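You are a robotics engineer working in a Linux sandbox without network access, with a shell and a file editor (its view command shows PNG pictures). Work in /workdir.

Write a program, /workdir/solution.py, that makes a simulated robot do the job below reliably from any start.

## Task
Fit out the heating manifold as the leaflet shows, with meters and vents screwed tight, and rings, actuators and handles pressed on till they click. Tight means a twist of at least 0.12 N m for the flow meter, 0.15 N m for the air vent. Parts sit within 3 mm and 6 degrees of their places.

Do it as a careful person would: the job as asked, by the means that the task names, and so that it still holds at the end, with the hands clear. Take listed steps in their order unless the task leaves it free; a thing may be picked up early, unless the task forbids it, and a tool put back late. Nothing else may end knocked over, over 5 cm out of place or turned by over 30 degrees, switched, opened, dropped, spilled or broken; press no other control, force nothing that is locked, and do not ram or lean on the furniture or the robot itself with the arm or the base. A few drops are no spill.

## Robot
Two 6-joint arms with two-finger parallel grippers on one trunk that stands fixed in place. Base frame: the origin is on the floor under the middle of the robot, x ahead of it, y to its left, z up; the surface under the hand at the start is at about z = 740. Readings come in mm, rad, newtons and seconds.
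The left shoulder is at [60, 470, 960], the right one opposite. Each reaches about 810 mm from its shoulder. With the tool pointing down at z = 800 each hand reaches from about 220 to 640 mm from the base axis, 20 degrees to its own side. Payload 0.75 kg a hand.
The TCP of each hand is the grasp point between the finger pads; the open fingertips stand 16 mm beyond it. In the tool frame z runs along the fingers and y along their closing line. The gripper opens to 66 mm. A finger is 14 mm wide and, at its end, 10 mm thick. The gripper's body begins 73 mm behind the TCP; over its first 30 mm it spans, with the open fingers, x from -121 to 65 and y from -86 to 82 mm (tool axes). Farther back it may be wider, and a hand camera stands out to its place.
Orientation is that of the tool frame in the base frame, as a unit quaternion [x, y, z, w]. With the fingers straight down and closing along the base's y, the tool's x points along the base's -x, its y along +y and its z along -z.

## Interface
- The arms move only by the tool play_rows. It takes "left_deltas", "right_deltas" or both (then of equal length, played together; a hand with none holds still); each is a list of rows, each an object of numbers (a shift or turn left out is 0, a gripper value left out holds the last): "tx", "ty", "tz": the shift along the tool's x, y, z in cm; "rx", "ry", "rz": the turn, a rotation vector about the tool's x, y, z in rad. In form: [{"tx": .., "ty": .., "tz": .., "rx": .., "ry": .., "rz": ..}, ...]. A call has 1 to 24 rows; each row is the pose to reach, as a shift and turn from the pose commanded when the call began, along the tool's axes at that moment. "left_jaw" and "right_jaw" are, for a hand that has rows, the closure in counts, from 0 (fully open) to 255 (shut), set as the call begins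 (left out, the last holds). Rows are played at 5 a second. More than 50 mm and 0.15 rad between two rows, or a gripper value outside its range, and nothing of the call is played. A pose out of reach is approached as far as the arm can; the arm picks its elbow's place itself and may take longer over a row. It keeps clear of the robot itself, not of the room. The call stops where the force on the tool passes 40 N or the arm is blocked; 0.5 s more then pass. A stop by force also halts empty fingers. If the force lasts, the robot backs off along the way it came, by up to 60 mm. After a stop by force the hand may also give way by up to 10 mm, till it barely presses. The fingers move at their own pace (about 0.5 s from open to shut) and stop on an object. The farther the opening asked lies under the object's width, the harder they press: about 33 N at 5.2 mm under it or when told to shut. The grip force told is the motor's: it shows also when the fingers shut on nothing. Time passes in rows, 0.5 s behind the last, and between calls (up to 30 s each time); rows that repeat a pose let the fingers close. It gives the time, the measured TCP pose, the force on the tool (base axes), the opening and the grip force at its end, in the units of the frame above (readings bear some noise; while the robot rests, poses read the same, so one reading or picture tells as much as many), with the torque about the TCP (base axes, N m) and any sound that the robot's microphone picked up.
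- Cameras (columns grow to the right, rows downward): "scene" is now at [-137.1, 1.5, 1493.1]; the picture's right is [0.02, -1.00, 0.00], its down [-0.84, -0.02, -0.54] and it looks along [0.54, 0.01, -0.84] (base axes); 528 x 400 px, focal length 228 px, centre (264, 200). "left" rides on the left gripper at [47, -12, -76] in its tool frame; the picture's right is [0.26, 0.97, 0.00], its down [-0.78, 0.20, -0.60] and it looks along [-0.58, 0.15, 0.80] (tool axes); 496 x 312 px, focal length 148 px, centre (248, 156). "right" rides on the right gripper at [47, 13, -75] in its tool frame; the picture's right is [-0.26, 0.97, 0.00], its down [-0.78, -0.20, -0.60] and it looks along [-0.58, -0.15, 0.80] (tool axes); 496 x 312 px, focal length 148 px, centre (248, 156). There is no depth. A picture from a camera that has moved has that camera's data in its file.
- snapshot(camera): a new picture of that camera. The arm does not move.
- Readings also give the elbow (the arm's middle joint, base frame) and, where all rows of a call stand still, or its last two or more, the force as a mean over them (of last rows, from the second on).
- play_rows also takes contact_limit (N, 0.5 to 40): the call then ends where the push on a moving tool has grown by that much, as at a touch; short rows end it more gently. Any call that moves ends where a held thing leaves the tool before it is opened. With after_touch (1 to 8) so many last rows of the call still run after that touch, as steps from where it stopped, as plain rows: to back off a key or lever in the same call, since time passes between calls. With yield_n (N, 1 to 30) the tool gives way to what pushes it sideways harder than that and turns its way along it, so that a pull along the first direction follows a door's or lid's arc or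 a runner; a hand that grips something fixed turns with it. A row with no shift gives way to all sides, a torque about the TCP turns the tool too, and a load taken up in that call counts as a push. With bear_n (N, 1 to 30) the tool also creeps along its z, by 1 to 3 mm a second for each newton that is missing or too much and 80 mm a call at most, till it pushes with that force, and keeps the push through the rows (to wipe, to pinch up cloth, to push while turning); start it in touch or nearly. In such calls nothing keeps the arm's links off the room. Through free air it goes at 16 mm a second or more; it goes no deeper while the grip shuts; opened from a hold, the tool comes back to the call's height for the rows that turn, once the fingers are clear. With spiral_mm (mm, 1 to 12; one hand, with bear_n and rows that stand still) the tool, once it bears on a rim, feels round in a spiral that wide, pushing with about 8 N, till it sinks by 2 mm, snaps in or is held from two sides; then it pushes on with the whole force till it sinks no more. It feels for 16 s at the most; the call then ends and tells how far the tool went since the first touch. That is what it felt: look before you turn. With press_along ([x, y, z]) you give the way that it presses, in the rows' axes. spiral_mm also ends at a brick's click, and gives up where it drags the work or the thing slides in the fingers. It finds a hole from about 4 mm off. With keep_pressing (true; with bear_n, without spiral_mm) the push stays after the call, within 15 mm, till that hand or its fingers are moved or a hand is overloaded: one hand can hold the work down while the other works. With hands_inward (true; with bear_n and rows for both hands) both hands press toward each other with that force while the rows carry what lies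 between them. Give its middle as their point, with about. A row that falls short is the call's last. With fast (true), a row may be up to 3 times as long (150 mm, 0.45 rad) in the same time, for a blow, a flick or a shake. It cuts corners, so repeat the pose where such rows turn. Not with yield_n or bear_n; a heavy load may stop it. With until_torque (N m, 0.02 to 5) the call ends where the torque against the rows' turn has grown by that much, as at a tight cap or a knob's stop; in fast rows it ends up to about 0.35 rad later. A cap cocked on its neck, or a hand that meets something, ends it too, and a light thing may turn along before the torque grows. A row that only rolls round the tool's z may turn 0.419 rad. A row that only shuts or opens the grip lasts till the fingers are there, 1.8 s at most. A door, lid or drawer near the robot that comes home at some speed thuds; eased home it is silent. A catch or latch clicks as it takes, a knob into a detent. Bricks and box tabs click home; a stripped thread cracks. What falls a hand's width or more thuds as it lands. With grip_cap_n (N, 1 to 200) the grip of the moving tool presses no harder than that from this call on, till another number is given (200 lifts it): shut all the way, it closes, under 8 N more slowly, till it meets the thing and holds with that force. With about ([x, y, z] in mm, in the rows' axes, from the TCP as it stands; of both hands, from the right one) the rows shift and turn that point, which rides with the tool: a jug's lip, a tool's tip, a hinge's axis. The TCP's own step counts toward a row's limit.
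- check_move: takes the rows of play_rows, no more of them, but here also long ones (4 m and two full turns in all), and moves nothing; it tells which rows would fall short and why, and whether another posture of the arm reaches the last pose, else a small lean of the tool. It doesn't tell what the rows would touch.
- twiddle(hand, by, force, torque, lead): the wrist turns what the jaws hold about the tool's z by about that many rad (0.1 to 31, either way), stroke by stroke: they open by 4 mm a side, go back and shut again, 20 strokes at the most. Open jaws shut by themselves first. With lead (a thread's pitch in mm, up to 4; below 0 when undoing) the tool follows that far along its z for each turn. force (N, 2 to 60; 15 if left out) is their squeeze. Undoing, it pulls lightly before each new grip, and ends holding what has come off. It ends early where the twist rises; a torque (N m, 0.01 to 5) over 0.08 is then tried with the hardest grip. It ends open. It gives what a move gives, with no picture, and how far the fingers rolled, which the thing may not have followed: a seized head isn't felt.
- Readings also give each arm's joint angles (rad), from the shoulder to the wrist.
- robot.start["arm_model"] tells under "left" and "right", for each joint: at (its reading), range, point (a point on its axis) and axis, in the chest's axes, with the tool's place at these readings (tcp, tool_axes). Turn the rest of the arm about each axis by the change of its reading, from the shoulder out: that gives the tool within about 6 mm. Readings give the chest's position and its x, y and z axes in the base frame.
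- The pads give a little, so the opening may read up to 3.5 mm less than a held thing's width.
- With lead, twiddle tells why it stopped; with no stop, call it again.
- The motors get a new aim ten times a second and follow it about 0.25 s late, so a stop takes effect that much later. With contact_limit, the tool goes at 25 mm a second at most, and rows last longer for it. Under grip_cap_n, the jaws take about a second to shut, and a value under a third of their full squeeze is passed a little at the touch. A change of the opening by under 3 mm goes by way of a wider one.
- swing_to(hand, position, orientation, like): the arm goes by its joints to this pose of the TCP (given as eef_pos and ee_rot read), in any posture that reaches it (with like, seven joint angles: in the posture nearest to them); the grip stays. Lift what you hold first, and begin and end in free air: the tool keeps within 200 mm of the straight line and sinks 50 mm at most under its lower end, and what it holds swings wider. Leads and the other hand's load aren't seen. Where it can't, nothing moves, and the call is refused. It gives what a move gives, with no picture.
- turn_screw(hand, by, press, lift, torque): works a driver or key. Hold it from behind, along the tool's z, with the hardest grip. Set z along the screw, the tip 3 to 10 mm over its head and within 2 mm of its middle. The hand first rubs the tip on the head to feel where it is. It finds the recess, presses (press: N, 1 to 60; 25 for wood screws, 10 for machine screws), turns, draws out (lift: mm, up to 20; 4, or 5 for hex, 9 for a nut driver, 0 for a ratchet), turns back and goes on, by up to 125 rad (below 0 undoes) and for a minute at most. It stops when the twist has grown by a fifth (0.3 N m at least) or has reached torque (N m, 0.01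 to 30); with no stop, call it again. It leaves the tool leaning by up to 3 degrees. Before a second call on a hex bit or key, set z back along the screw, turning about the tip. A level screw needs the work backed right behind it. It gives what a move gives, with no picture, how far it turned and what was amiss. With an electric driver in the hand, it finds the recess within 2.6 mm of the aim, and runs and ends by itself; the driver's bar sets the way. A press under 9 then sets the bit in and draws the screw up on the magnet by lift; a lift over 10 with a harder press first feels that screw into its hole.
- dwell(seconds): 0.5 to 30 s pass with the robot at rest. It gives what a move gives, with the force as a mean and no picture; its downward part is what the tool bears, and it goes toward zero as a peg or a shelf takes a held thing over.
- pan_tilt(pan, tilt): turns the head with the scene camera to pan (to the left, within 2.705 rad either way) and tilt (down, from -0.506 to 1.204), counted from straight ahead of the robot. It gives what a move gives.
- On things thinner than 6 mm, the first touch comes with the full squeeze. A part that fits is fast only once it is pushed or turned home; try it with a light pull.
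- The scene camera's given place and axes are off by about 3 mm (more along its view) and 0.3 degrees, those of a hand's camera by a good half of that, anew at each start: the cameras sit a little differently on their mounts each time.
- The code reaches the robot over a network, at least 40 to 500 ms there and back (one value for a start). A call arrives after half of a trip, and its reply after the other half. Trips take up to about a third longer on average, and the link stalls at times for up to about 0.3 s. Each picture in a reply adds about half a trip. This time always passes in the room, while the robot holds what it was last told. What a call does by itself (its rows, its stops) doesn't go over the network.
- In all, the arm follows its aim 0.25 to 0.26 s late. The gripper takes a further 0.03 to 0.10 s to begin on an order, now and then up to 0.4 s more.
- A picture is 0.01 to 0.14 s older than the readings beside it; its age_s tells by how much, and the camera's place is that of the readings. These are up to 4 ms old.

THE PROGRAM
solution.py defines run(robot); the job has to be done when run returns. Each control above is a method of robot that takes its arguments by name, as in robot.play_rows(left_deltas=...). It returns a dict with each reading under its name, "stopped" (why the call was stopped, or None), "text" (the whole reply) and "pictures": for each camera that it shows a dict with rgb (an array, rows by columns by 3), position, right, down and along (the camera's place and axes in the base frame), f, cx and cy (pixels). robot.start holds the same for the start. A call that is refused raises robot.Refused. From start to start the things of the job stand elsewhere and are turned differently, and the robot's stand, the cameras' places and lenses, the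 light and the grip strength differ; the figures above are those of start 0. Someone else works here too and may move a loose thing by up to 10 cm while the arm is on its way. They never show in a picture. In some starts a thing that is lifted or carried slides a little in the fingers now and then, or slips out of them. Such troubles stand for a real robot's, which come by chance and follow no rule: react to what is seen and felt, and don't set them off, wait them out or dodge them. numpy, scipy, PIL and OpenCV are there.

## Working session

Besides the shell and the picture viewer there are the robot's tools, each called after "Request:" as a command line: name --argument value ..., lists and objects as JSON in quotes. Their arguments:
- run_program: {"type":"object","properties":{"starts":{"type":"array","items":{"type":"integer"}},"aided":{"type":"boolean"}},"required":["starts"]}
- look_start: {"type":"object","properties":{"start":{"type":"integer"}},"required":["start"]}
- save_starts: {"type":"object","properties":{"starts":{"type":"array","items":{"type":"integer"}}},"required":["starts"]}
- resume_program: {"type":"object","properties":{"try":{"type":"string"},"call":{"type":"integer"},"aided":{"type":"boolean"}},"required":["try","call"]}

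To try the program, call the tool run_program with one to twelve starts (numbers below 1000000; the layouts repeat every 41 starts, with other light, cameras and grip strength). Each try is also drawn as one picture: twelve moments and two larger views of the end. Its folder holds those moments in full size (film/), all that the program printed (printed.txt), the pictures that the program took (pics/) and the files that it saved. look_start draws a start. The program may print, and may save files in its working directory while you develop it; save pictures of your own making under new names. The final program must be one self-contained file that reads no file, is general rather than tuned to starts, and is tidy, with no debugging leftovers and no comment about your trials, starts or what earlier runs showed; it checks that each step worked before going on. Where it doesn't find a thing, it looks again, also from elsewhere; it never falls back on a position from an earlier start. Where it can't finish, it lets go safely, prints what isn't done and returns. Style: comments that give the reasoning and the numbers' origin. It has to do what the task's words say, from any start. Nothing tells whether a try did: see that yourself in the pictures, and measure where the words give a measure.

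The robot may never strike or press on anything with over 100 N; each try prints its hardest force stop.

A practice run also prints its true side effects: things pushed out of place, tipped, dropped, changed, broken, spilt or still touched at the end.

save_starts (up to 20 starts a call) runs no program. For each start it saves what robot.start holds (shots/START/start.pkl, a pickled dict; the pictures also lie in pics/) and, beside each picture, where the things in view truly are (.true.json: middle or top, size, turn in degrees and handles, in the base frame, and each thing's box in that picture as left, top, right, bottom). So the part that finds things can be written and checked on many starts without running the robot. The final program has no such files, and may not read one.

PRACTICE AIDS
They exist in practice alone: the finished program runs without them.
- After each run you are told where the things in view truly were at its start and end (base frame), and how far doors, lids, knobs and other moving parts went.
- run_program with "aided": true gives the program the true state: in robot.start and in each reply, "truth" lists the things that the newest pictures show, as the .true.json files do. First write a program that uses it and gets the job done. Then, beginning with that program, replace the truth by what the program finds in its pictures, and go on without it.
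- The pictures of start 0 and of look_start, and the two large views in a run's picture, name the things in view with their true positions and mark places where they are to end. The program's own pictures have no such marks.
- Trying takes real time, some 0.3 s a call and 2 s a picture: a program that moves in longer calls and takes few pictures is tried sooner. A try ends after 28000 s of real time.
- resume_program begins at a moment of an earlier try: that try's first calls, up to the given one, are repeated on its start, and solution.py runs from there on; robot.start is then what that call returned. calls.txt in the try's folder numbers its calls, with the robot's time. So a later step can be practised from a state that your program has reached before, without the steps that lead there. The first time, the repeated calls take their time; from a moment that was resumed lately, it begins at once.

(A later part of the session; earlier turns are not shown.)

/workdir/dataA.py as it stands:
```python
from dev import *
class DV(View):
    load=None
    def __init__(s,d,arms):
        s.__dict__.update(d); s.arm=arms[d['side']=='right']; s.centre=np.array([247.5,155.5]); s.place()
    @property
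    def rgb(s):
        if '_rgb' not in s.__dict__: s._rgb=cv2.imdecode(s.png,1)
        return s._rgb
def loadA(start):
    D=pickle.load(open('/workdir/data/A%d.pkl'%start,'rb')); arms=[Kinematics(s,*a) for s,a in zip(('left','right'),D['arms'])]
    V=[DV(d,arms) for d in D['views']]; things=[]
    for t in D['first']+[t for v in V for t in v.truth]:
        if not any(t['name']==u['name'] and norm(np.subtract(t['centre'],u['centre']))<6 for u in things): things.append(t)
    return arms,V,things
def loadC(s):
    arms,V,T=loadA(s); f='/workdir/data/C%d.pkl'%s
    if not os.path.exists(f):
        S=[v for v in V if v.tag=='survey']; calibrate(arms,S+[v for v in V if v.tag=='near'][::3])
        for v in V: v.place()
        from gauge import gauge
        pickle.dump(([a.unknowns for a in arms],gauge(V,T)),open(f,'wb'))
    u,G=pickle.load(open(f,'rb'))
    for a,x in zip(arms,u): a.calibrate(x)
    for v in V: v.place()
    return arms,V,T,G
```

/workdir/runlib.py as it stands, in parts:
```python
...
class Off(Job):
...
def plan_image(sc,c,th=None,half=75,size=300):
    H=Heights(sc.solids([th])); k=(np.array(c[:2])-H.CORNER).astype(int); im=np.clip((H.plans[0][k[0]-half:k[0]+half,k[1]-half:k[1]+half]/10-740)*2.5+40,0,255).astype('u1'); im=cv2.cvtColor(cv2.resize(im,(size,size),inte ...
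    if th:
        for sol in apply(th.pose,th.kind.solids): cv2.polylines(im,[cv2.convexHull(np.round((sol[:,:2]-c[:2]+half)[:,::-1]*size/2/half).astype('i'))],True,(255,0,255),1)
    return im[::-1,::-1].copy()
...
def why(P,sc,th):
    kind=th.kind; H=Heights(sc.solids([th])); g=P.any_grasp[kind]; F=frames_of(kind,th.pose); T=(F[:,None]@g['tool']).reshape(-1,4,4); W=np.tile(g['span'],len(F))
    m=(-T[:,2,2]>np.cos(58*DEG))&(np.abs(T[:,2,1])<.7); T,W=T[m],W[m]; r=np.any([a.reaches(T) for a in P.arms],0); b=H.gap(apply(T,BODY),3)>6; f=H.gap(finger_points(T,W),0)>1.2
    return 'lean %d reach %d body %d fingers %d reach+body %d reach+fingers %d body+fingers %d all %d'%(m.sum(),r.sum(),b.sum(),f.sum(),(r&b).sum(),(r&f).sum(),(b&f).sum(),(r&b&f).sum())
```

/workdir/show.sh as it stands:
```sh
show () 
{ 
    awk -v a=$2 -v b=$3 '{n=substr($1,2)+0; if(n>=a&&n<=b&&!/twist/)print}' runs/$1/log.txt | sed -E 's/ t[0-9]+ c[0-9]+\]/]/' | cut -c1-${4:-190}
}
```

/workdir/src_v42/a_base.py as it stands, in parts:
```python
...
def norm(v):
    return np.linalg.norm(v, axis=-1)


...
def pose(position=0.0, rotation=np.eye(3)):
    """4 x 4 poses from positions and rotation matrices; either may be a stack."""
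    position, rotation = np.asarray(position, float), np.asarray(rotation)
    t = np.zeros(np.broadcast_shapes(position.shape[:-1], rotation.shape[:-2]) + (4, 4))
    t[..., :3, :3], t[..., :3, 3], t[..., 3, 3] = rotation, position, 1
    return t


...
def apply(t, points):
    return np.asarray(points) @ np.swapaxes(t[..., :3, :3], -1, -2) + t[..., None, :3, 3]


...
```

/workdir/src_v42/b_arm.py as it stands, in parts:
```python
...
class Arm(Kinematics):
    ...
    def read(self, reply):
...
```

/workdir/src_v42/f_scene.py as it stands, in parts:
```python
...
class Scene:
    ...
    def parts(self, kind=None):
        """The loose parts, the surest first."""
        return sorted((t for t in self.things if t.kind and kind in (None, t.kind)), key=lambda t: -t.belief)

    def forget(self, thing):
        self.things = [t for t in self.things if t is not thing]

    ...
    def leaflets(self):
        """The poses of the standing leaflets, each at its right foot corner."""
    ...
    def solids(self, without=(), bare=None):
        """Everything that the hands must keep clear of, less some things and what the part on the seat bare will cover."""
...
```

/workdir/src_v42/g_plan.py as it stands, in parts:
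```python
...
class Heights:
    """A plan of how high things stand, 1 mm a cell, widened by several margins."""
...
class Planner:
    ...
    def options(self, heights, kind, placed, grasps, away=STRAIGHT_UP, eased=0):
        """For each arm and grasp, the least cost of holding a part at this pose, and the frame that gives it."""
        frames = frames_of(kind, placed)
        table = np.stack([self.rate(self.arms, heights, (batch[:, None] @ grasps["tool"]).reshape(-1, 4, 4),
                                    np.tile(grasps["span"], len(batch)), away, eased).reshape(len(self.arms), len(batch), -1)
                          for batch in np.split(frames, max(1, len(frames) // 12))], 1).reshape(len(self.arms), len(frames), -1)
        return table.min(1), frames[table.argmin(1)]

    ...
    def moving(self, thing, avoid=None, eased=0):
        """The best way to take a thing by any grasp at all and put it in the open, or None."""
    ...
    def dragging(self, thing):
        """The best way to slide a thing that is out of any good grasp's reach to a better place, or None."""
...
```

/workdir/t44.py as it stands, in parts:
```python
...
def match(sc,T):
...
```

```bash
cd /workdir && . ./show.sh; show 042_start333 830 1300 190 | grep -v "stage\|over \|release\|inspect\|twist" | head -40; cat runlib.py
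```

```text
[838 p113]    push 14 left -1.6 F [-4. -1. 16.] w 38.4 slid [-1.  -0.7] 0.4 true-est [ 3.6 -1.3  1.6] tilt 0 0
[841 p113] DONE actuator on the blue bar at 0 [ 3.8 -0.5  0. ] 0
[841 p113] actuator on the blue bar at -50: the left arm goes for the actuator at [631. 134. 766.]
[846 p115] there is no room for the hand
[849 p116] actuator on the blue bar at -50: the left arm goes for the actuator at [631. 134. 766.]
[881 p119] actuator on the blue bar at -50: the right arm goes for the actuator at [372.  26. 780.]
[906 p122]    aim  marks 4 [ 448.32 -342.89  269.15] w 38.6 slid [-0.1  0.3] 0.0 true-est [ 2.7 -1.2  0.4] tilt 0 0
[908 p123]    aim  marks 3 [ 448.17 -342.87  268.94] w 38.6 slid [-0.2  0. ] 0.5 true-est [ 2.8 -0.8  0.2] tilt 0 1
[916 p123]    push 14 left -0.2 F [-5. -2. 14.] w 38.6 slid [-0.2  0. ] 0.5 true-est [ 2.9 -1.1  0.2] tilt 0 0
[919 p123] DONE actuator on the blue bar at -50 [ 2.9 -1.   0. ] 0
[919 p123] air vent on the red bar at 100: the left arm goes for the air vent at [544. 318. 773.]
[935 p125] the air vent slipped out
[938 p126] looking for a air vent
[989 p151] air vent on the red bar at 100: the right arm goes for the air vent at [ 567. -122.  755.]
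[1008 p154] air vent on the red bar at 100: the right arm goes for the air vent at [372.  26. 770.]
[1026 p157]    aim  marks 6 [ 448.27 -343.22  269.45] w 29.7 slid [0.7 1. ] 1.2 true-est [ 3.6 -0.9 -3.4] tilt 1 1
[1028 p158]    aim  marks 7 [ 448.03 -343.25  269.44] w 29.7 slid [0.6 1.4] 2.4 true-est [ 4.  -1.1 -3. ] tilt 3 2
[1037 p158]    spiral left 5.2 F [-0.  1.  1.] w 29.7 slid [0.6 1.4] 2.4 true-est [ 3.  -1.2 -1.2] tilt 0 0
[1105 p160] DONE air vent on the red bar at 100 [ 1.9 -1.9  0. ] 0
[1185 p185] no air vent could be got at
[1258 p211] no air vent could be got at
import os; os.environ['OMP_NUM_THREADS']=os.environ['OPENBLAS_NUM_THREADS']='1'
from dataA import *
from vis import *
from i_job import *
import glob
NAMES=['flow meter','lock ring','valve insert','valve actuator','air vent','dial thermometer','blue wing handle','red wing handle','inlet cap']
def load_run(name):
    p='/workdir/runs/%s/'%name; arms=[Kinematics(s,a[0],a[1]) for s,a in zip(('left','right'),pickle.load(open(p+'cal.pkl','rb')))]
    for a,c in zip(arms,pickle.load(open(p+'cal.pkl','rb'))): a.calibrate(c[2])
    V=[]
    with open(p+'views.pkl','rb') as f:
        while True:
            try: V.append(DV(pickle.load(f),arms))
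            except EOFError: break
    return arms,V
def outline(w,kind,P,col=(255,0,255)):
    for sol in apply(P,kind.solids): cv2.polylines(w.rgb,[cv2.convexHull(np.round(w.project(sol)[0]*16).astype('i'))],True,col,1,cv2.LINE_AA,4)
def text(im,s,y=12): cv2.putText(im,s,(2,y),0,.42,(0,255,255),1); return im
class Off(Job):
    def __init__(s,name,call):
        p='/workdir/runs/%s/ck/'%name; n=max(int(f[:-4]) for f in os.listdir(p) if int(f[:-4])<=call); st=pickle.load(open(p+'%d.pkl'%n,'rb')); s.call=n
        sc=s.scene=Scene(); s.arms=[]
        for side,(sh,m,u,c,k,j,pk) in zip(('left','right'),st['arms']): a=Kinematics(side,sh,m); a.calibrate(u); a.side,a.q,a.load,a.opening=side,c,None,66; a.tool=a.true(c); s.arms.append(a)
        for t,(f,d) in zip(sc.seats,st['seats']): t.filled,t.done=f,d
        for f,(x,w) in zip((sc.manifold,sc.board),st['fix']): f.state,f.weight=x,w
        sc.table_edge=st['edge']; sc.located=True
        for d in st['things']: t=Thing.__new__(Thing); t.__dict__.update(d); t.prior=d.get('prior',.1*t.axis); t.scene=sc; t.kind=KINDS[t.mark] if t.mark<PORT else None; sc.things.append(t)
        s.planner=Planner(sc,s.arms)
def plan_image(sc,c,th=None,half=75,size=300):
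    H=Heights(sc.solids([th])); k=(np.array(c[:2])-H.CORNER).astype(int); im=np.clip((H.plans[0][k[0]-half:k[0]+half,k[1]-half:k[1]+half]/10-740)*2.5+40,0,255).astype('u1'); im=cv2.cvtColor(cv2.resize(im,(size,size),interpolation=0),cv2.COLOR_GRAY2RGB)
    if th:
        for sol in apply(th.pose,th.kind.solids): cv2.polylines(im,[cv2.convexHull(np.round((sol[:,:2]-c[:2]+half)[:,::-1]*size/2/half).astype('i'))],True,(255,0,255),1)
    return im[::-1,::-1].copy()
def near_views(V,c,n,lo=0,hi=1e9):
    W=[v for v in V if lo<=v.call<=hi and v.shows(c,400) and not v.hides(c)]
    return sorted(W,key=lambda v:norm(v.eye-c))[:n]
def why(P,sc,th):
    kind=th.kind; H=Heights(sc.solids([th])); g=P.any_grasp[kind]; F=frames_of(kind,th.pose); T=(F[:,None]@g['tool']).reshape(-1,4,4); W=np.tile(g['span'],len(F))
    m=(-T[:,2,2]>np.cos(58*DEG))&(np.abs(T[:,2,1])<.7); T,W=T[m],W[m]; r=np.any([a.reaches(T) for a in P.arms],0); b=H.gap(apply(T,BODY),3)>6; f=H.gap(finger_points(T,W),0)>1.2
    return 'lean %d reach %d body %d fingers %d reach+body %d reach+fingers %d body+fingers %d all %d'%(m.sum(),r.sum(),b.sum(),f.sum(),(r&b).sum(),(r&f).sum(),(b&f).sum(),(r&b&f).sum())
```

```bash
cd /workdir && cat > t75.py <<'E'
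from runlib import *
import sys
name,k=sys.argv[1],int(sys.argv[2]); ims=[]
for call in map(int,sys.argv[3:]):
    J=Off(name,call); sc=J.scene; P=J.planner
    for th in sc.parts(KINDS[k]):
        print(call,th.middle.round(1),th.axis.round(2),th.belief,why(P,sc,th))
        t0=time.time(); d=P.dragging(th); print(' drag',d and (round(d.cost,2),d.shift,d.arm.side,d.start[:3,2]),'%.1f s'%(time.time()-t0), [m and round(m.cost,1) for m in (P.moving(th,None,e) for e in (0,1,2))])
        ims.append(plan_image(sc,th.middle,th,200,400))
cv2.imwrite('o.png',np.hstack(ims)[...,::-1])
E
python t75.py 042_start361 2 637 673 693
```

```text
637 [ 586.  -103.6  751.4] [0.05 0.99 0.16] 4.0 lean 9814 reach 2263 body 47 fingers 1012 reach+body 0 reach+fingers 204 body+fingers 18 all 0
 drag (np.float64(10.38), array([  9.55, -54.16,   0.  ]), 'right', array([ 0.11,  0.34, -0.93])) 1.2 s [None, None, None]
673 [ 548.6 -141.3  751.5] [0.02 0.99 0.16] 1.0 lean 9814 reach 3783 body 0 fingers 24 reach+body 0 reach+fingers 0 body+fingers 0 all 0
 drag (np.float64(10.58), array([  4.34, -24.62,   0.  ]), 'right', array([-0.11,  0.34, -0.93])) 1.1 s [None, None, None]
693 [ 548.6 -159.7  751.6] [0.02 0.99 0.16] 1.0 lean 9814 reach 4070 body 0 fingers 20 reach+body 0 reach+fingers 2 body+fingers 0 all 0
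 drag (np.float64(10.85), array([  4.34, -24.62,   0.  ]), 'right', array([-0.23,  0.41, -0.88])) 1.1 s [None, None, None]
```

View /workdir/o.png

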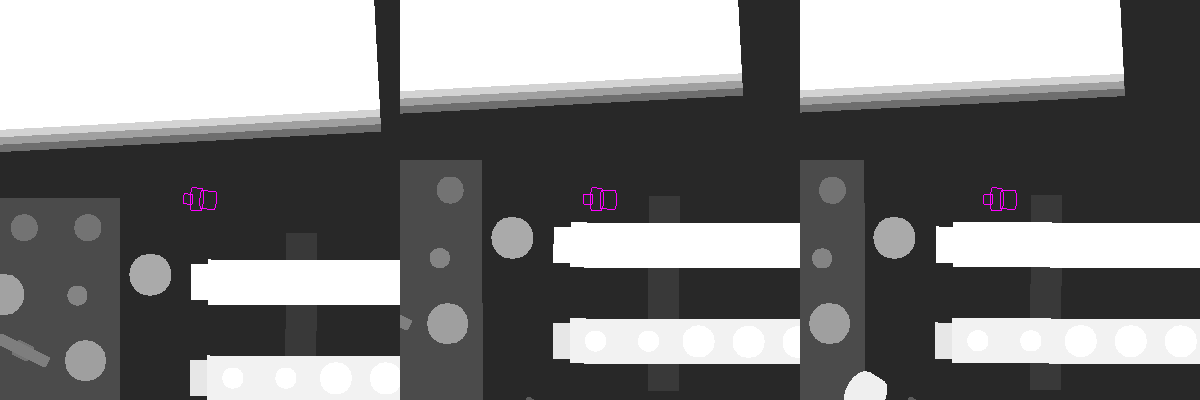

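```bash
cd /workdir && . ./show.sh; show 042_start364 1200 1330 200 | grep -v "stage\|over \|inspect\|twist\|slide" | head -40; awk '$1>=1278 && $1<=1290' runs/042_start364/calls.log | cut -c1-330; cat exp_wedge.py; cat t73.py
```

```text
[1218 p182]    release w 12.8 slid [-0.1 -0.3] 1.0 true-est [-3.5  3.7  0. ] tilt 4 0
[1220 p182] red handle on the red bar at -153: the right arm goes for the red handle at [436. -30. 764.]
[1236 p185]    aim  marks 3 [ 450.99 -348.97  267.83] w 12.7 slid [0.7 0.2] 2.6 true-est [-3.1  4.5 -0.4] tilt 0 3
[1238 p186]    aim  marks 2 [ 450.99 -349.24  267.76] w 12.7 slid [0.8 0.1] 2.5 true-est [-3.   4.4 -0.5] tilt 2 0
[1244 p186]    push 14 left -0.5 F [-2. -1. 16.] w 12.7 slid [0.8 0.1] 2.5 true-est [-2.6  4.6  0.5] tilt 2 0
[1244 p186]    release w 12.7 slid [0.8 0.1] 2.5 true-est [-2.6  4.6  0.5] tilt 2 0
[1247 p186] DONE red handle on the red bar at -153 [-2.   4.3  0. ] 0
[1247 p186] inlet cap on the red bar at -187: the right arm goes for the inlet cap at [385.  19. 764.]
[1265 p189]    aim  marks 3 [ 450.83 -349.07  267.87] w 38.0 slid [-0.4 -0.3] 0.1 true-est [-2.7  5.  -0.6] tilt 90 90
[1267 p190]    aim  marks 0 [ 450.83 -349.07  267.87] w 38.0 slid [-0.4 -0.3] 0.4 true-est [-3.6  5.3  0.1] tilt 90 90
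[1269 p190]    over, lean 34 right left 24.8 F [ 3.  4. -1.] w 38.0 slid [-0.4 -0.3] 0.4 true-est [-3.6  4.7 -0.3] tilt 76 76
[1272 p190]    release w 37.4 slid [-0.4 -0.3] 0.4 true-est [-3.5  4.9 -0.1] tilt 90 90
[1276 p191] DONE inlet cap on the red bar at -187 [-1.8  3.3  0. ] 90
[1276 p191] inlet cap on the blue bar at -187: the left arm goes for the inlet cap at [470. 228. 765.]
[1289 p193] the inlet cap slipped out
[1294 p194] looking for a inlet cap
[1298 p195] inlet cap on the blue bar at -187: the left arm goes for the inlet cap at [482. 230. 764.]
[1309 p197] the inlet cap slipped out
[1314 p198] looking for a inlet cap
[1317 p199] inlet cap on the blue bar at -187: the left arm goes for the inlet cap at [487. 229. 765.]
[1330 p201] the inlet cap slipped out
1278 2363.1 play_rows {'left_deltas': 18, 'left_jaw': 0} 65.4 65.6 [483.5, 227.0, 859.2] [327.8, -489.5, 1058.9] [-5.3, 2.9, -0.3] [2.0, 0.7, 0.3] 
1279 None snapshot {'camera': 'left'}
1280 2368.7 play_rows {'left_deltas': 23, 'left_jaw': 0} 65.4 65.6 [506.6, 244.0, 870.1] [327.3, -489.6, 1058.6] [3.1, -2.2, -1.4] [1.6, -0.6, 1.0] 
1281 2373.7 play_rows {'left_deltas': 22, 'left_jaw': 0} 65.4 65.6 [461.1, 230.2, 802.0] [326.7, -489.8, 1058.4] [1.0, -1.0, 1.6] [1.4, 0.0, 0.6] 
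1282 None snapshot {'camera': 'left'}
1283 2375.2 play_rows {'left_deltas': 3, 'left_jaw': 73} 46.8 65.6 [460.9, 229.5, 800.7] [326.6, -489.8, 1058.4] [-1.3, 1.5, 0.8] [0.7, 0.0, 0.6] 
1284 2376.4 play_rows {'left_deltas': 3, 'left_jaw': 73} 46.8 65.6 [463.5, 229.3, 802.0] [326.5, -489.8, 1058.4] [-1.8, 1.1, 1.1] [1.3, 0.5, 0.0] 
1285 2377.7 play_rows {'left_deltas': 3, 'left_jaw': 73} 46.8 65.6 [463.4, 230.6, 802.9] [326.5, -489.8, 1058.3] [0.2, -0.6, -1.8] [1.5, 0.3, -0.1] 
1286 2379.3 play_rows {'left_deltas': 5, 'left_jaw': 73} 46.8 65.6 [463.6, 229.6, 781.2] [326.4, -489.9, 1058.3] [-0.8, 1.0, 1.9] [1.2, 0.0, 0.7] 
1287 2380.5 play_rows {'left_deltas': 1, 'left_jaw': 255} 38.2 65.6 [464.1, 230.1, 780.8] [326.3, -489.9, 1058.3] [0.2, -0.3, 1.5] [1.3, 1.2, -0.1] 
1288 2382.1 play_rows {'left_deltas': 5, 'left_jaw': 255} 37.5 65.6 [461.2, 229.4, 800.3] [326.3, -489.9, 1058.3] [1.4, -2.6, -7.7] [2.3, 0.0, 0.5] 
1289 2383.0 play_rows {'left_deltas': 6, 'left_jaw': 255} 0.1 65.6 [462.2, 228.8, 805.4] [326.2, -489.9, 1058.3] [-0.6, 0.6, 0.1] [0.8, 0.8, 0.7] stopped in row 2 (left hand): the held thing left the tool; the commanded pose is now the measured one
1290 2384.4 play_rows {'left_deltas': 1, 'left_jaw': 224} 8.0 65.6 [463.5, 229.3, 806.3] [326.2, -489.9, 1058.3] [0.3, -0.4, -0.1] [0.5, 0.1, 0.3] 
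import devrun
from devrun import *
class Wedge(DevJob):
    def work(s):
        s.survey(True); sc=s.scene
        th=min(sc.parts(CAP),key=lambda t:min(norm(apply(inverse(sc.board.pose),[t.middle])[0][:2]-[x,y]) for x,y,_,_ in SLEEVES))
        for t in sc.things:
            if not hasattr(t,'prior'): t.prior=.1*t.axis
        other=[t for t in sc.parts(CAP) if t is not th][0]; sc.forget(other); s.sought[CAP]=1; pl=sc.plausible; sc.plausible=lambda x:pl(x) and not(x.mark==8 and norm(x.middle-other.middle)<30)
        s.ATTEMPTS=8; s.complete(sc.seats[-1])
devrun.Practice=Wedge
import sys,pickle,numpy as np
f=open('runs/%s/views.pkl'%sys.argv[1],'rb'); k=0
while True:
    try: v=pickle.load(f)
    except EOFError: break
    T=v['truth'] or []; c=[t for t in T if t['name']=='inlet cap' and t['centre'][1]>110]; b=[t for t in T if t['name']=='manifold kit board']; k+=1
    if c and k%int(sys.argv[2])==0: print(v['call'],c[0]['centre'],c[0]['tilt'],b and (b[0]['centre'],b[0]['tilt'],b[0]['yaw']))
```

```bash
cd /workdir && ls runs | tail -22 | head -12 | tr '\n' ' '; for r in runs/03[5-9]_start* runs/04[01]_start*; do echo "== $r $(wc -l < $r/log.txt)"; grep -v "aim \|release" $r/log.txt | cut -c1-190 | awk 'NR<=5' ; done 2>/dev/null | head -70
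```

```text
034_start229 034_start232 035_start118 035_start169 036_start169 037_start169 038_start169 039_start169 040_start118 041_start118 042_start175 042_start328 == runs/035_start118 27
[74 p32 t130 c12] calibration: 3073 pairs agree, to 0.50 mm
[74 p32 t130 c18] board [454.46  91.67  -0.  ] manifold [ 454.21 -345.06    4.71] edge 257.5 parts [3, 3, 3, 3, 2, 2, 1, 1, 2] weak [] corner [([614.0, 103.0, 740.0], [0.08, -0.99, 0.13]), (
[74 p32 t130 c18] cap [470.1  228.37 764.31] [ 15.2  136.75  24.31]
[74 p32 t130 c18] 0.3671597117180555 inlet cap
[90 p35 t170 c19] gripped tool [0. 0. 0.] F [ 4.6 -5.7 -8.4] M [ 0.53 -0.87  0.25] w 38.4 cap ([468.0, 232.0, 764.0], 0, -1.0) board ([452.0, 96.0, 759.0], 0, -90.0)
== runs/035_start169 27
[74 p32 t139 c10] calibration: 2000 pairs agree, to 0.37 mm
[74 p32 t139 c17] board [448.84  95.58  -0.  ] manifold [ 447.9  -341.49    4.71] edge 251.5 parts [4, 3, 3, 3, 2, 2, 1, 1, 2] weak [(np.int64(0), [336.0, 171.0, 754.0], np.float64(0.8))] co
[74 p32 t139 c17] cap [405.23 133.04 764.33] [-43.73  37.32  24.33]
[74 p32 t139 c17] 0.34383300010495316 inlet cap
[85 p35 t179 c17] gripped tool [0. 0. 0.] F [-2.2  3.8 10.9] M [-0.05  0.21  0.11] w 38.0 cap ([408.0, 133.0, 765.0], 1, -168.0) board ([452.0, 95.0, 758.0], 0, -90.0)
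== runs/036_start169 11
[0 p0 t137 c2] cap [405.23 133.04 764.33] [-43.73  37.32  24.33]
[0 p0 t137 c2] 0.34383300010495316 inlet cap
[12 p3 t165 c2] gripped tool [0. 0. 0.] F [0.  2.1 7.4] M [0.02 0.19 0.11] w 37.9 cap ([408.0, 133.0, 765.0], 1, -168.0) board None
[12 p3 t165 c2] lean 8.064882001276713 [-0.94 -0.34 -0.  ] 31.7
[14 p4 t167 c2] rock x 0.12 None got 0.12 tool [-3.3  0.9  1.8] F [ 2.8 -0.5 -1.3] M [-0.21  0.45  0.14] w 38.5 cap ([406.0, 134.0, 765.0], 0, -168.0) board None
== runs/037_start169 7
[0 p0 t137 c2] cap [405.23 133.04 764.33] [-43.73  37.32  24.33]
[0 p0 t137 c2] 0.34383300010495316 inlet cap
[11 p3 t164 c2] gripped tool [0. 0. 0.] F [-1.1  2.4  0.7] M [ 0.04 -0.01  0.21] w 38.1 cap ([408.0, 133.0, 765.0], 1, -168.0) board None
[11 p3 t164 c2] lean 7.982164938674419 [-0.94 -0.34  0.  ] 31.8
[16 p4 t177 c2] pulled 10 tool [ 1.4 -3.6 14.6] F [ 1.6 -1.7 -0.2] M [-0.01 -0.03  0.04] w 0.1 cap ([400.0, 144.0, 766.0], 1, -168.0) board None
== runs/038_start169 19
[0 p0 t137 c2] [inf inf] [ True  True]
[5 p1 t153 c2] over tool [-0.1  1.  26.4] F [-0.2  0.2  0.9] M [ 0.02 -0.03  0.06] w 66.2 cap ([408.0, 133.0, 765.0], 0, -168.0) board None
[8 p2 t156 c2] down tool [ 0.1  0.6 -0.4] F [-1.3  0.1  0.4] M [ 0.03  0.   -0.02] w 66.2 cap ([408.0, 133.0, 765.0], 0, -168.0) board None
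[10 p3 t162 c2] pinched tool [ 0.   0.2 -0.8] F [0.2 0.3 3.1] M [-0.04 -0.04  0.03] w 53.8 cap ([408.0, 132.0, 765.0], 0, -168.0) board None
[12 p4 t167 c2] dwell tool [-0.6 -0.3 -1. ] F [-1.1  1.5  0.2] M [-0.24 -0.18  0.  ] w 53.8 cap ([407.0, 132.0, 765.0], 0, -168.0) board None
== runs/039_start169 38
[0 p0 t137 c2] 0.34383300010495316 inlet cap
[12 p3 t165 c2] gripped tool [0. 0. 0.] w 38.0 cap ([407.0, 133.0, 765.0], 1, -168.0)
[12 p3 t165 c2] lean 7.847062498560099 [-0.94 -0.35  0.01] 31.7
[18 p4 t172 c2] 9.4/-10/38 9.9/-13/38 10.6/-10/38 tool [-5.9  3.9  4.9] w 51.9 cap ([400.0, 138.0, 765.0], 1, -167.0)
[28 p5 t184 c2] 7.7/-12/38 8.5/-10/38 8.9/-9/38 tool [-8.1  4.4  3.3] w 51.9 cap ([398.0, 140.0, 766.0], 1, -166.0)
== runs/040_start118 24
[0 p0 t129 c2] inlet cap on the blue bar at -187: the left arm goes for the inlet cap at [470. 228. 764.]
[16 p3 t160 c3]    tug 0 left 0.0 F [ 2. -0. -4.] w 37.7 slid [4.  1.6] 2.7 true-est [-3.7  3.3 -1.6] tilt 2 2
[24 p4 t170 c3]    tug 1 left 0.0 F [ 2. -1. -3.] w 37.9 slid [-1.5  4.2] 5.4 true-est [-4.8  3.2 -2. ] tilt 2 6
[31 p5 t177 c3]    tug 2 left 0.0 F [ 1.  0. -3.] w 37.4 slid [-0.6  4.3] 14.9 true-est [-6.3  3.5 -4.3] tilt 2 19
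[38 p6 t185 c3]    tug 3 left 0.0 F [ 1.  2. -5.] w 37.8 slid [-1.5  2.4] 2.3 true-est [-6.4  3.  -3. ] tilt 2 19
== runs/041_start118 191
[0 p0 t129 c2] inlet cap on the blue bar at -187: the left arm goes for the inlet cap at [470. 228. 764.]
[16 p2 t162 c3] the inlet cap slipped out
[21 p3 t167 c3] looking for a inlet cap
[73 p28 t265 c8] inlet cap on the blue bar at -187: the left arm goes for the inlet cap at [488. 228. 765.]
[83 p30 t284 c9]    tug 0 left 0.0 F [ 0.  1. -4.] w 38.2 slid [0. 0.] 0.0 true-est [-2.3  4.  -2.1] tilt 1 2
```

```bash
cd /workdir && cut -c1-150 runs/039_start169/log.txt | awk 'NR<8 || NR%3==0' | head -20; awk '$1>=13 && $1<=30' runs/039_start169/calls.log | cut -c1-200; cut -c1-170 runs/037_start169/log.txt | tail -3
```

```text
[0 p0 t137 c2] 0.34383300010495316 inlet cap
[12 p3 t165 c2] gripped tool [0. 0. 0.] w 38.0 cap ([407.0, 133.0, 765.0], 1, -168.0)
[12 p3 t165 c2] lean 7.847062498560099 [-0.94 -0.35  0.01] 31.7
[18 p4 t172 c2] 9.4/-10/38 9.9/-13/38 10.6/-10/38 tool [-5.9  3.9  4.9] w 51.9 cap ([400.0, 138.0, 765.0], 1, -167.0)
[28 p5 t184 c2] 7.7/-12/38 8.5/-10/38 8.9/-9/38 tool [-8.1  4.4  3.3] w 51.9 cap ([398.0, 140.0, 766.0], 1, -166.0)
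[37 p6 t195 c2] 9.7/-13/38 10.3/-9/38 11.0/-10/38 tool [-9.9  4.4  4.7] w 52.5 cap ([397.0, 140.0, 766.0], 1, -164.0)
[48 p7 t209 c3] 8.1/-12/38 8.7/-12/38 9.2/-10/38 tool [-7.9  6.2  1.2] w 52.7 cap ([398.0, 141.0, 767.0], 1, -161.0)
[67 p9 t232 c3] 8.8/-11/38 9.4/-12/38 9.8/-13/38 tool [-9.4  7.4  2.1] w 51.6 cap ([398.0, 139.0, 767.0], 1, -160.0)
[100 p12 t271 c3] 13.6/-6/38 14.1/-11/38 14.3/-12/38 tool [-6.7  4.1  4.7] w 52.6 cap ([400.0, 137.0, 769.0], 1, -160.0)
[125 p15 t300 c3] 12.4/-12/38 13.0/-10/38 13.3/-11/38 tool [-5.5  4.5  4.1] w 51.6 cap ([401.0, 138.0, 770.0], 1, -160.0)
[149 p18 t328 c3] 14.6/-11/38 14.9/-10/38 15.1/-9/38 tool [-7.9  7.   6.1] w 51.6 cap ([400.0, 139.0, 771.0], 1, -160.0)
[175 p21 t359 c3] 14.8/-11/38 15.3/-11/38 15.7/-10/38 tool [-5.7  5.4  7.2] w 52.3 cap ([401.0, 139.0, 772.0], 1, -160.0)
[203 p24 t393 c3] 19.5/-10/38 19.9/-9/38 20.3/-10/38 tool [-8.9  4.2  8.4] w 51.7 cap ([399.0, 138.0, 773.0], 0, -160.0)
[230 p27 t424 c3] 17.9/-12/38 18.4/-10/38 19.0/-8/38 tool [-8.7  5.9  8.6] w 51.4 cap ([398.0, 139.0, 774.0], 0, -160.0)
[257 p30 t457 c4] 21.3/-10/38 22.1/-12/38 22.5/-11/38 tool [-8.7  4.8 11.7] w 52.6 cap ([399.0, 138.0, 775.0], 1, -158.0)
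[285 p33 t490 c4] 16.6/-10/37 17.0/-12/37 17.4/-10/38 tool [-8.4  3.2  9.7] w 52.3 cap ([399.0, 137.0, 776.0], 2, -158.0)
[311 p36 t520 c4] 20.6/-9/37 22.1/-9/37 22.4/-10/37 tool [-7.6  5.2 14.4] w 52.4 cap ([400.0, 138.0, 779.0], 11, -158.0)
13 167.3 play_rows {'left_deltas': 5, 'left_jaw': 255} 38.0 66.0 [401.8, 139.6, 788.9] [332.2, -498.5, 1058.8] [-0.9, 2.1, -9.8] [0.5, -0.1, 0.3] 
14 168.3 play_rows {'left_deltas': 2, 'left_jaw': 255} 38.0 66.0 [401.4, 139.0, 789.4] [332.2, -498.5, 1058.8] [1.6, -2.2, -13.4] [1.6, 0.7, 0.4] 
15 169.4 play_rows {'left_deltas': 2, 'left_jaw': 255} 37.8 66.0 [401.5, 138.4, 790.2] [332.2, -498.5, 1058.9] [0.1, -1.1, -9.6] [1.1, 0.4, 0.7] 
16 170.7 play_rows {'left_deltas': 3, 'left_jaw': 255} 37.8 66.0 [400.7, 138.4, 784.8] [332.2, -498.6, 1058.9] [-0.7, 1.1, 0.1] [0.2, -0.3, 0.4] 
17 171.8 play_rows {'left_deltas': 1, 'left_jaw': 54} 51.9 66.0 [401.0, 138.4, 784.5] [332.0, -498.8, 1058.9] [0.4, -1.1, 0.6] [0.5, 0.3, 0.1] 
18 None snapshot {'camera': 'left'}
19 173.4 play_rows {'left_deltas': 3, 'left_jaw': 54} 51.9 66.0 [399.9, 139.4, 780.0] [332.0, -498.8, 1058.9] [2.2, -2.2, -1.3] [0.7, -0.3, 0.1] 
20 174.7 play_rows {'left_deltas': 3, 'left_jaw': 54} 51.9 66.0 [399.9, 138.8, 778.7] [332.0, -498.8, 1058.9] [0.0, -0.5, 1.4] [-0.3, 0.0, 0.1] 
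21 176.0 play_rows {'left_deltas': 3, 'left_jaw': 54} 51.9 66.0 [400.1, 140.7, 778.4] [332.0, -498.8, 1058.9] [-1.7, 2.1, 1.0] [0.6, 0.0, -1.3] 
22 177.6 play_rows {'left_deltas': 1, 'left_jaw': 255} 37.8 66.0 [400.4, 139.9, 777.8] [331.9, -498.8, 1058.9] [-3.9, 6.2, 10.7] [0.0, 0.3, -0.2] 
23 179.5 play_rows {'left_deltas': 6, 'left_jaw': 255} 38.2 66.0 [399.1, 140.0, 787.2] [331.9, -498.9, 1059.0] [0.4, -2.2, -12.3] [0.4, -0.3, 0.1] 
24 180.6 play_rows {'left_deltas': 2, 'left_jaw': 255} 38.2 66.0 [399.8, 139.7, 787.9] [331.9, -498.9, 1059.0] [-0.2, -0.3, -10.3] [0.7, 0.5, 0.9] 
25 181.7 play_rows {'left_deltas': 2, 'left_jaw': 255} 38.2 66.0 [399.8, 139.2, 788.4] [331.9, -498.9, 1059.0] [-0.8, 1.6, -8.7] [0.3, -0.4, 0.1] 
26 183.0 play_rows {'left_deltas': 3, 'left_jaw': 255} 38.2 66.0 [399.3, 139.2, 783.1] [331.8, -498.9, 1059.0] [1.5, -3.5, -3.6] [-0.5, -0.4, -0.6] 
27 184.1 play_rows {'left_deltas': 1, 'left_jaw': 54} 51.9 66.0 [398.8, 138.8, 782.8] [331.8, -498.9, 1059.0] [-0.2, -0.2, 0.0] [0.6, -0.3, 1.3] 
28 None snapshot {'camera': 'left'}
29 185.7 play_rows {'left_deltas': 3, 'left_jaw': 54} 51.9 66.0 [396.5, 140.8, 780.1] [331.8, -498.9, 1059.0] [1.6, -1.7, -1.1] [0.4, 0.2, -0.4] 
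30 187.0 play_rows {'left_deltas': 3, 'left_jaw': 54} 51.9 66.0 [397.8, 141.9, 779.8] [331.8, -499.0, 1059.1] [-2.3, 1.4, 0.7] [0.3, 0.2, 0.4] 
[16 p4 t177 c2] pulled 10 tool [ 1.4 -3.6 14.6] F [ 1.6 -1.7 -0.2] M [-0.01 -0.03  0.04] w 0.1 cap ([400.0, 144.0, 766.0], 1, -168.0) board None
[16 p4 t177 c2] 1.1/-11 4.4/-6 7.5/-2 14.6/0
[16 p4 t177 c2] END real 46 s; not done: ['flow meter on the red bar at 50', 'flow meter on the red bar at 0']
```

```bash
cd /workdir && python - <<'E'
import re,numpy as np
for run in ('041_start118','040_start118','039_start169'):
    out=[]; z0=None
    for l in open('/workdir/runs/%s/calls.log'%run):
        m=re.match(r"(\d+) \S+ play_rows \{'left_deltas': (\d+), 'left_jaw': 255\} (\S+) \S+ \[.*?, .*?, (.*?)\] \[.*?\] \[.*?, .*?, (.*?)\]",l)
        if m:
            n,r,w,z,f=map(float,m.groups())
            if r==1: z0=z; out.append([])
            elif z0 and out: out[-1].append('%.0f/%.0f%s'%(z-z0,f,'' if w>30 else 'X'))
    print(run,' | '.join(' '.join(o) for o in out[::3]))
# free lifts in full runs
F=[]
import glob
for f in glob.glob('/workdir/runs/042*/calls.log'):
    L=open(f).read().split('\n')
    for a,b in zip(L,L[1:]):
        m=re.match(r"\d+ \S+ play_rows \{'(left|right)_deltas': 1, '\w+': 255\}",a); n=re.match(r"\d+ \S+ play_rows \{'(left|right)_deltas': [56], '\w+': 255\} (\S+) (\S+) (\[.*?\]) (\[.*?\]) (\[.*?\]) (\[.*?\])",b)
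        if m and n:
            k=m[1]=='right'; z0=eval(re.findall(r'\[.*?\]',a)[k])[2]; z=eval(n[4+k])[2]
            if z0<830: F.append((z-z0,eval(n[6+k])[2]))
F=np.array(F); print(len(F),np.percentile(F,[1,5,25,50,75,95],axis=0).T.round(1))
E
```

```text
041_start118 6/2X | 11/-10 12/-10 2/-1 | 11/-10 12/-9 1/2 | 11/-11 12/-10 1/-2 | 12/-10 12/-10 1/-1 | 10/-10 11/-10 1/1 | 10/-10 11/-10 1/4 | 11/-9 12/-10 2/-1 | 12/-9 12/-10 1/-2 | 10/-10 10/-9 1/3 | 11/-10 12/-9 1/-1 | 10/-10 11/-10 1/1 | 12/-9 13/-9 1/-3 | 11/-9 11/-9 1/-4 | 12/-10 13/-10 4/-6 | 12/-10 13/-9 2/-4 | 12/-9 13/-8 3/-5 | 12/-10 13/-9 2/-5 | 12/-10 13/-9 1/-5 | 12/-8 13/-9 1/-3 | 12/-9 13/-9 2/-3 | 12/-9 12/-10 1/-2 | 12/-10 13/-10 1/-3 | 12/-10 14/-8 6/4 | 16/-8 10/5 | 14/-8 12/9 | 17/-7 18/-7 6/-4 | 15/-8 7/3 | 15/-9 5/0
040_start118 15/-10 6/-4 | 11/-9 12/-9 2/-5 | 13/-10 13/-10 3/-4 | 11/-10 12/-9 4/-5
039_start169 9/-10 10/-13 10/-10 5/0 | 9/-12 10/-12 10/-10 3/-4 | 9/-9 10/-10 11/-11 3/-3 | 9/-10 10/-10 10/-9 3/9 | 8/-8 9/-12 9/-11 2/1 | 7/-8 8/-10 8/-8 2/7 | 10/-12 11/-11 12/-11 2/5 | 10/-10 11/-10 11/-11 2/-4 | 13/-11 13/-8 14/-12 4/-8 | 11/-11 12/-9 12/-11 3/-5 | 10/-10 10/-10 10/-12 2/3 | 11/-8 11/-8 12/-8 5/3
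403 [[-16.8  16.   21.1  22.4  23.4  24.7]
 [ -7.5  -3.1  -2.4  -2.1  -1.6  -0.6]]
```

```bash
cd /workdir && cat > t76.py <<'E'
from runlib import *
J=Off('042_start361',637); sc=J.scene; P=J.planner; th=sc.parts(INSERT)[0]
print([(t.kind.name,t.middle.round()) for t in sc.parts() if norm(t.middle-th.middle)<200], sc.leaflets()[0][:3,3], sc.manifold.state, sc.board.state)
for t in sc.parts():
    if t is not th and norm(t.middle-th.middle)<130: sc.forget(t)
print(why(P,sc,th)); d=P.dragging(th); print(d and (d.cost,d.shift,d.arm.side,d.start[:3,2]))
H=Heights(sc.solids([th])); t0=time.time()
for x in range(620,440,-20):
    print(x,' '.join('  # ' if H.gap(apply(pose([x,y,th.middle[2]],th.pose[:3,:3]),INSERT.points),0)<-3 else '%4.1f'%min(99,(P.options(H,INSERT,pose([x,y,th.middle[2]],th.pose[:3,:3]),P.any_grasp[INSERT],eased=0)[0]+P.any_grasp[INSERT]['cost']).min()) for y in range(0,-220,-20)))
print(time.time()-t0); cat=None
E
python t76.py; cat tplan.py | head -50
```

```text
[('actuator', array([510., -55., 766.])), ('thermometer', array([424.,  10., 771.])), ('valve insert', array([ 586., -104.,  751.]))] [ 660.84 -278.74  740.  ] [ 454.05 -290.51    4.71] [452.84 147.07   0.  ]
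lean 9814 reach 2263 body 139 fingers 1026 reach+body 0 reach+fingers 204 body+fingers 18 all 0
(np.float64(10.380492566803058), array([  9.55, -54.16,   0.  ]), 'right', array([ 0.11,  0.34, -0.93]))
620 99.0 99.0 99.0 99.0 99.0 99.0 99.0 99.0 99.0 99.0 99.0
600 99.0 99.0 99.0 99.0 99.0 99.0 99.0 99.0 99.0 99.0 99.0
580   #    #    #  99.0 99.0 99.0 99.0 99.0 99.0 99.0 99.0
560   #    #    #  99.0 99.0 99.0 99.0 99.0 99.0 99.0 99.0
540   #    #    #  99.0 99.0 99.0 99.0 99.0 99.0   #    # 
520   #    #    #   3.9   #    #    #    #    #    #    # 
500   #    #    #   1.6   #    #    #    #    #    #    # 
480   #    #    #   0.5   #    #    #    #    #    #    # 
460   #    #    #   0.4  1.7 99.0 99.0 99.0 99.0   #    # 
1.4212331771850586
"""offline: plans for every layout from the truth"""
from runlib import *
import f_scene
f_scene.Eyes=lambda:None
FIX=pickle.load(open('/workdir/data/fixes.pkl','rb'))
def add(sc,k,c,a=EZ,w=EY):
    s=Sighting(k,c,a,w,.5,.01); s.seen=3; t=Thing(s,sc); sc.things.append(t); return t
def scene_of(T,fx={}):
    sc=Scene(); b=[t for t in T if t['name']=='manifold kit board'][0]['centre']; sc.board.state=np.array([b[0]-.5,b[1],0]); sc.manifold.state=np.array([b[0]-.5,b[1]-437,-np.pi/2]); sc.table_edge=b[0]-202; sc.located=True
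    for t in T:
        c=np.array(t['centre'],float)
        if t['name'] in NAMES:
            k=NAMES.index(t['name']); w=heading(np.array(t['yaw']*DEG)); a=turn(w*t['tilt']*DEG)@EZ
            if tuple(t['centre']) in fx:
                P=fx[tuple(t['centre'])][0]
                if k not in(6,7) or t['tilt']<80: a,w=P[:3,2],P[:3,1]
                elif a@P[:3,2]<0: a=-a
            add(sc,k,c,a,w)
        elif 'pack' in t['name']: add(sc,PACK,c)
        elif t['name']=='manifold leaflet':
            a=t['yaw']*DEG; e,bb=heading(np.array(a)),heading(np.array(a+np.pi/2))
            for g in(1,-1): add(sc,CORNER,c*[1,1,0]-g*e*210-bb*96.5+740*EZ,g*e)
    return sc
def truth(s):
    D=pickle.load(open('/workdir/data/A%d.pkl'%s,'rb')); T=[]
    for t in D['first']+[t for v in D['views'] for t in v['truth']]:
        if not any(t['name']==u['name'] and norm(np.subtract(t['centre'],u['centre']))<6 for u in T): T.append(t)
    arms=[Kinematics(s,*a) for s,a in zip(('left','right'),D['arms'])]
    for a,n in zip(arms,('left','right')): a.side=n
    return arms,T
class Dry(Hands):
    def __init__(s,P): s.planner,s.scene=P,P.scene
    def set_down(s,arm,rest): s.rest=rest
IMS=[]
def play(P,sc,tag,seats=None):
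    o=[]; D=Dry(P)
    for seat in seats or sc.seats:
        for n in range(8):
            if not sc.parts(seat.kind): o.append('none'); break
            p=P.next_step(seat)
            if p is None:
                th=sc.parts(seat.kind)[0]; o.append('\n  FAIL %s %s tilt %.0f %s\n'%(seat.name,th.middle-sc.board.pose[:3,3],angle(th.axis,EZ)/DEG,why(P,sc,th))); IMS.append(text(plan_image(sc,th.middle,th,110),tag)); sc.forget(th); break
            if isinstance(p,Drag):
                th=p.thing; o.append('[DRAG %s %s %s %.1f]'%(th.kind.name,p.shift.round(),p.start[:3,2].round(1),p.cost)); IMS.append(text(plan_image(sc,th.middle,th,110),tag+' drag')); sc.forget(th); add(sc,th.mark,th.middle+p.shift-10*unit(p.shift),th.axis,th.wing); continue
            th=p.thing; g=p.grasp; name='%s%s%d:%.1f'%(th.kind.name[-6:-2].strip(),p.arm.side[0].upper(),round(angle(g['held'][:3,2],-EZ)/DEG),p.cost)
            if p.seat is None and p.rest is None and p.avoid is None: IMS.append(text(plan_image(sc,th.middle,th,110),tag+' rescue'))
            sc.forget(th)
            if p.seat: o.append(name+'.' if p.cost>3.2 else '.'); break
            if p.rest is None:
                p.arm.load=Load(th.kind,inverse(g['held']),g['width']); D.put_away(p.arm,p.avoid); p.rest=D.rest
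```

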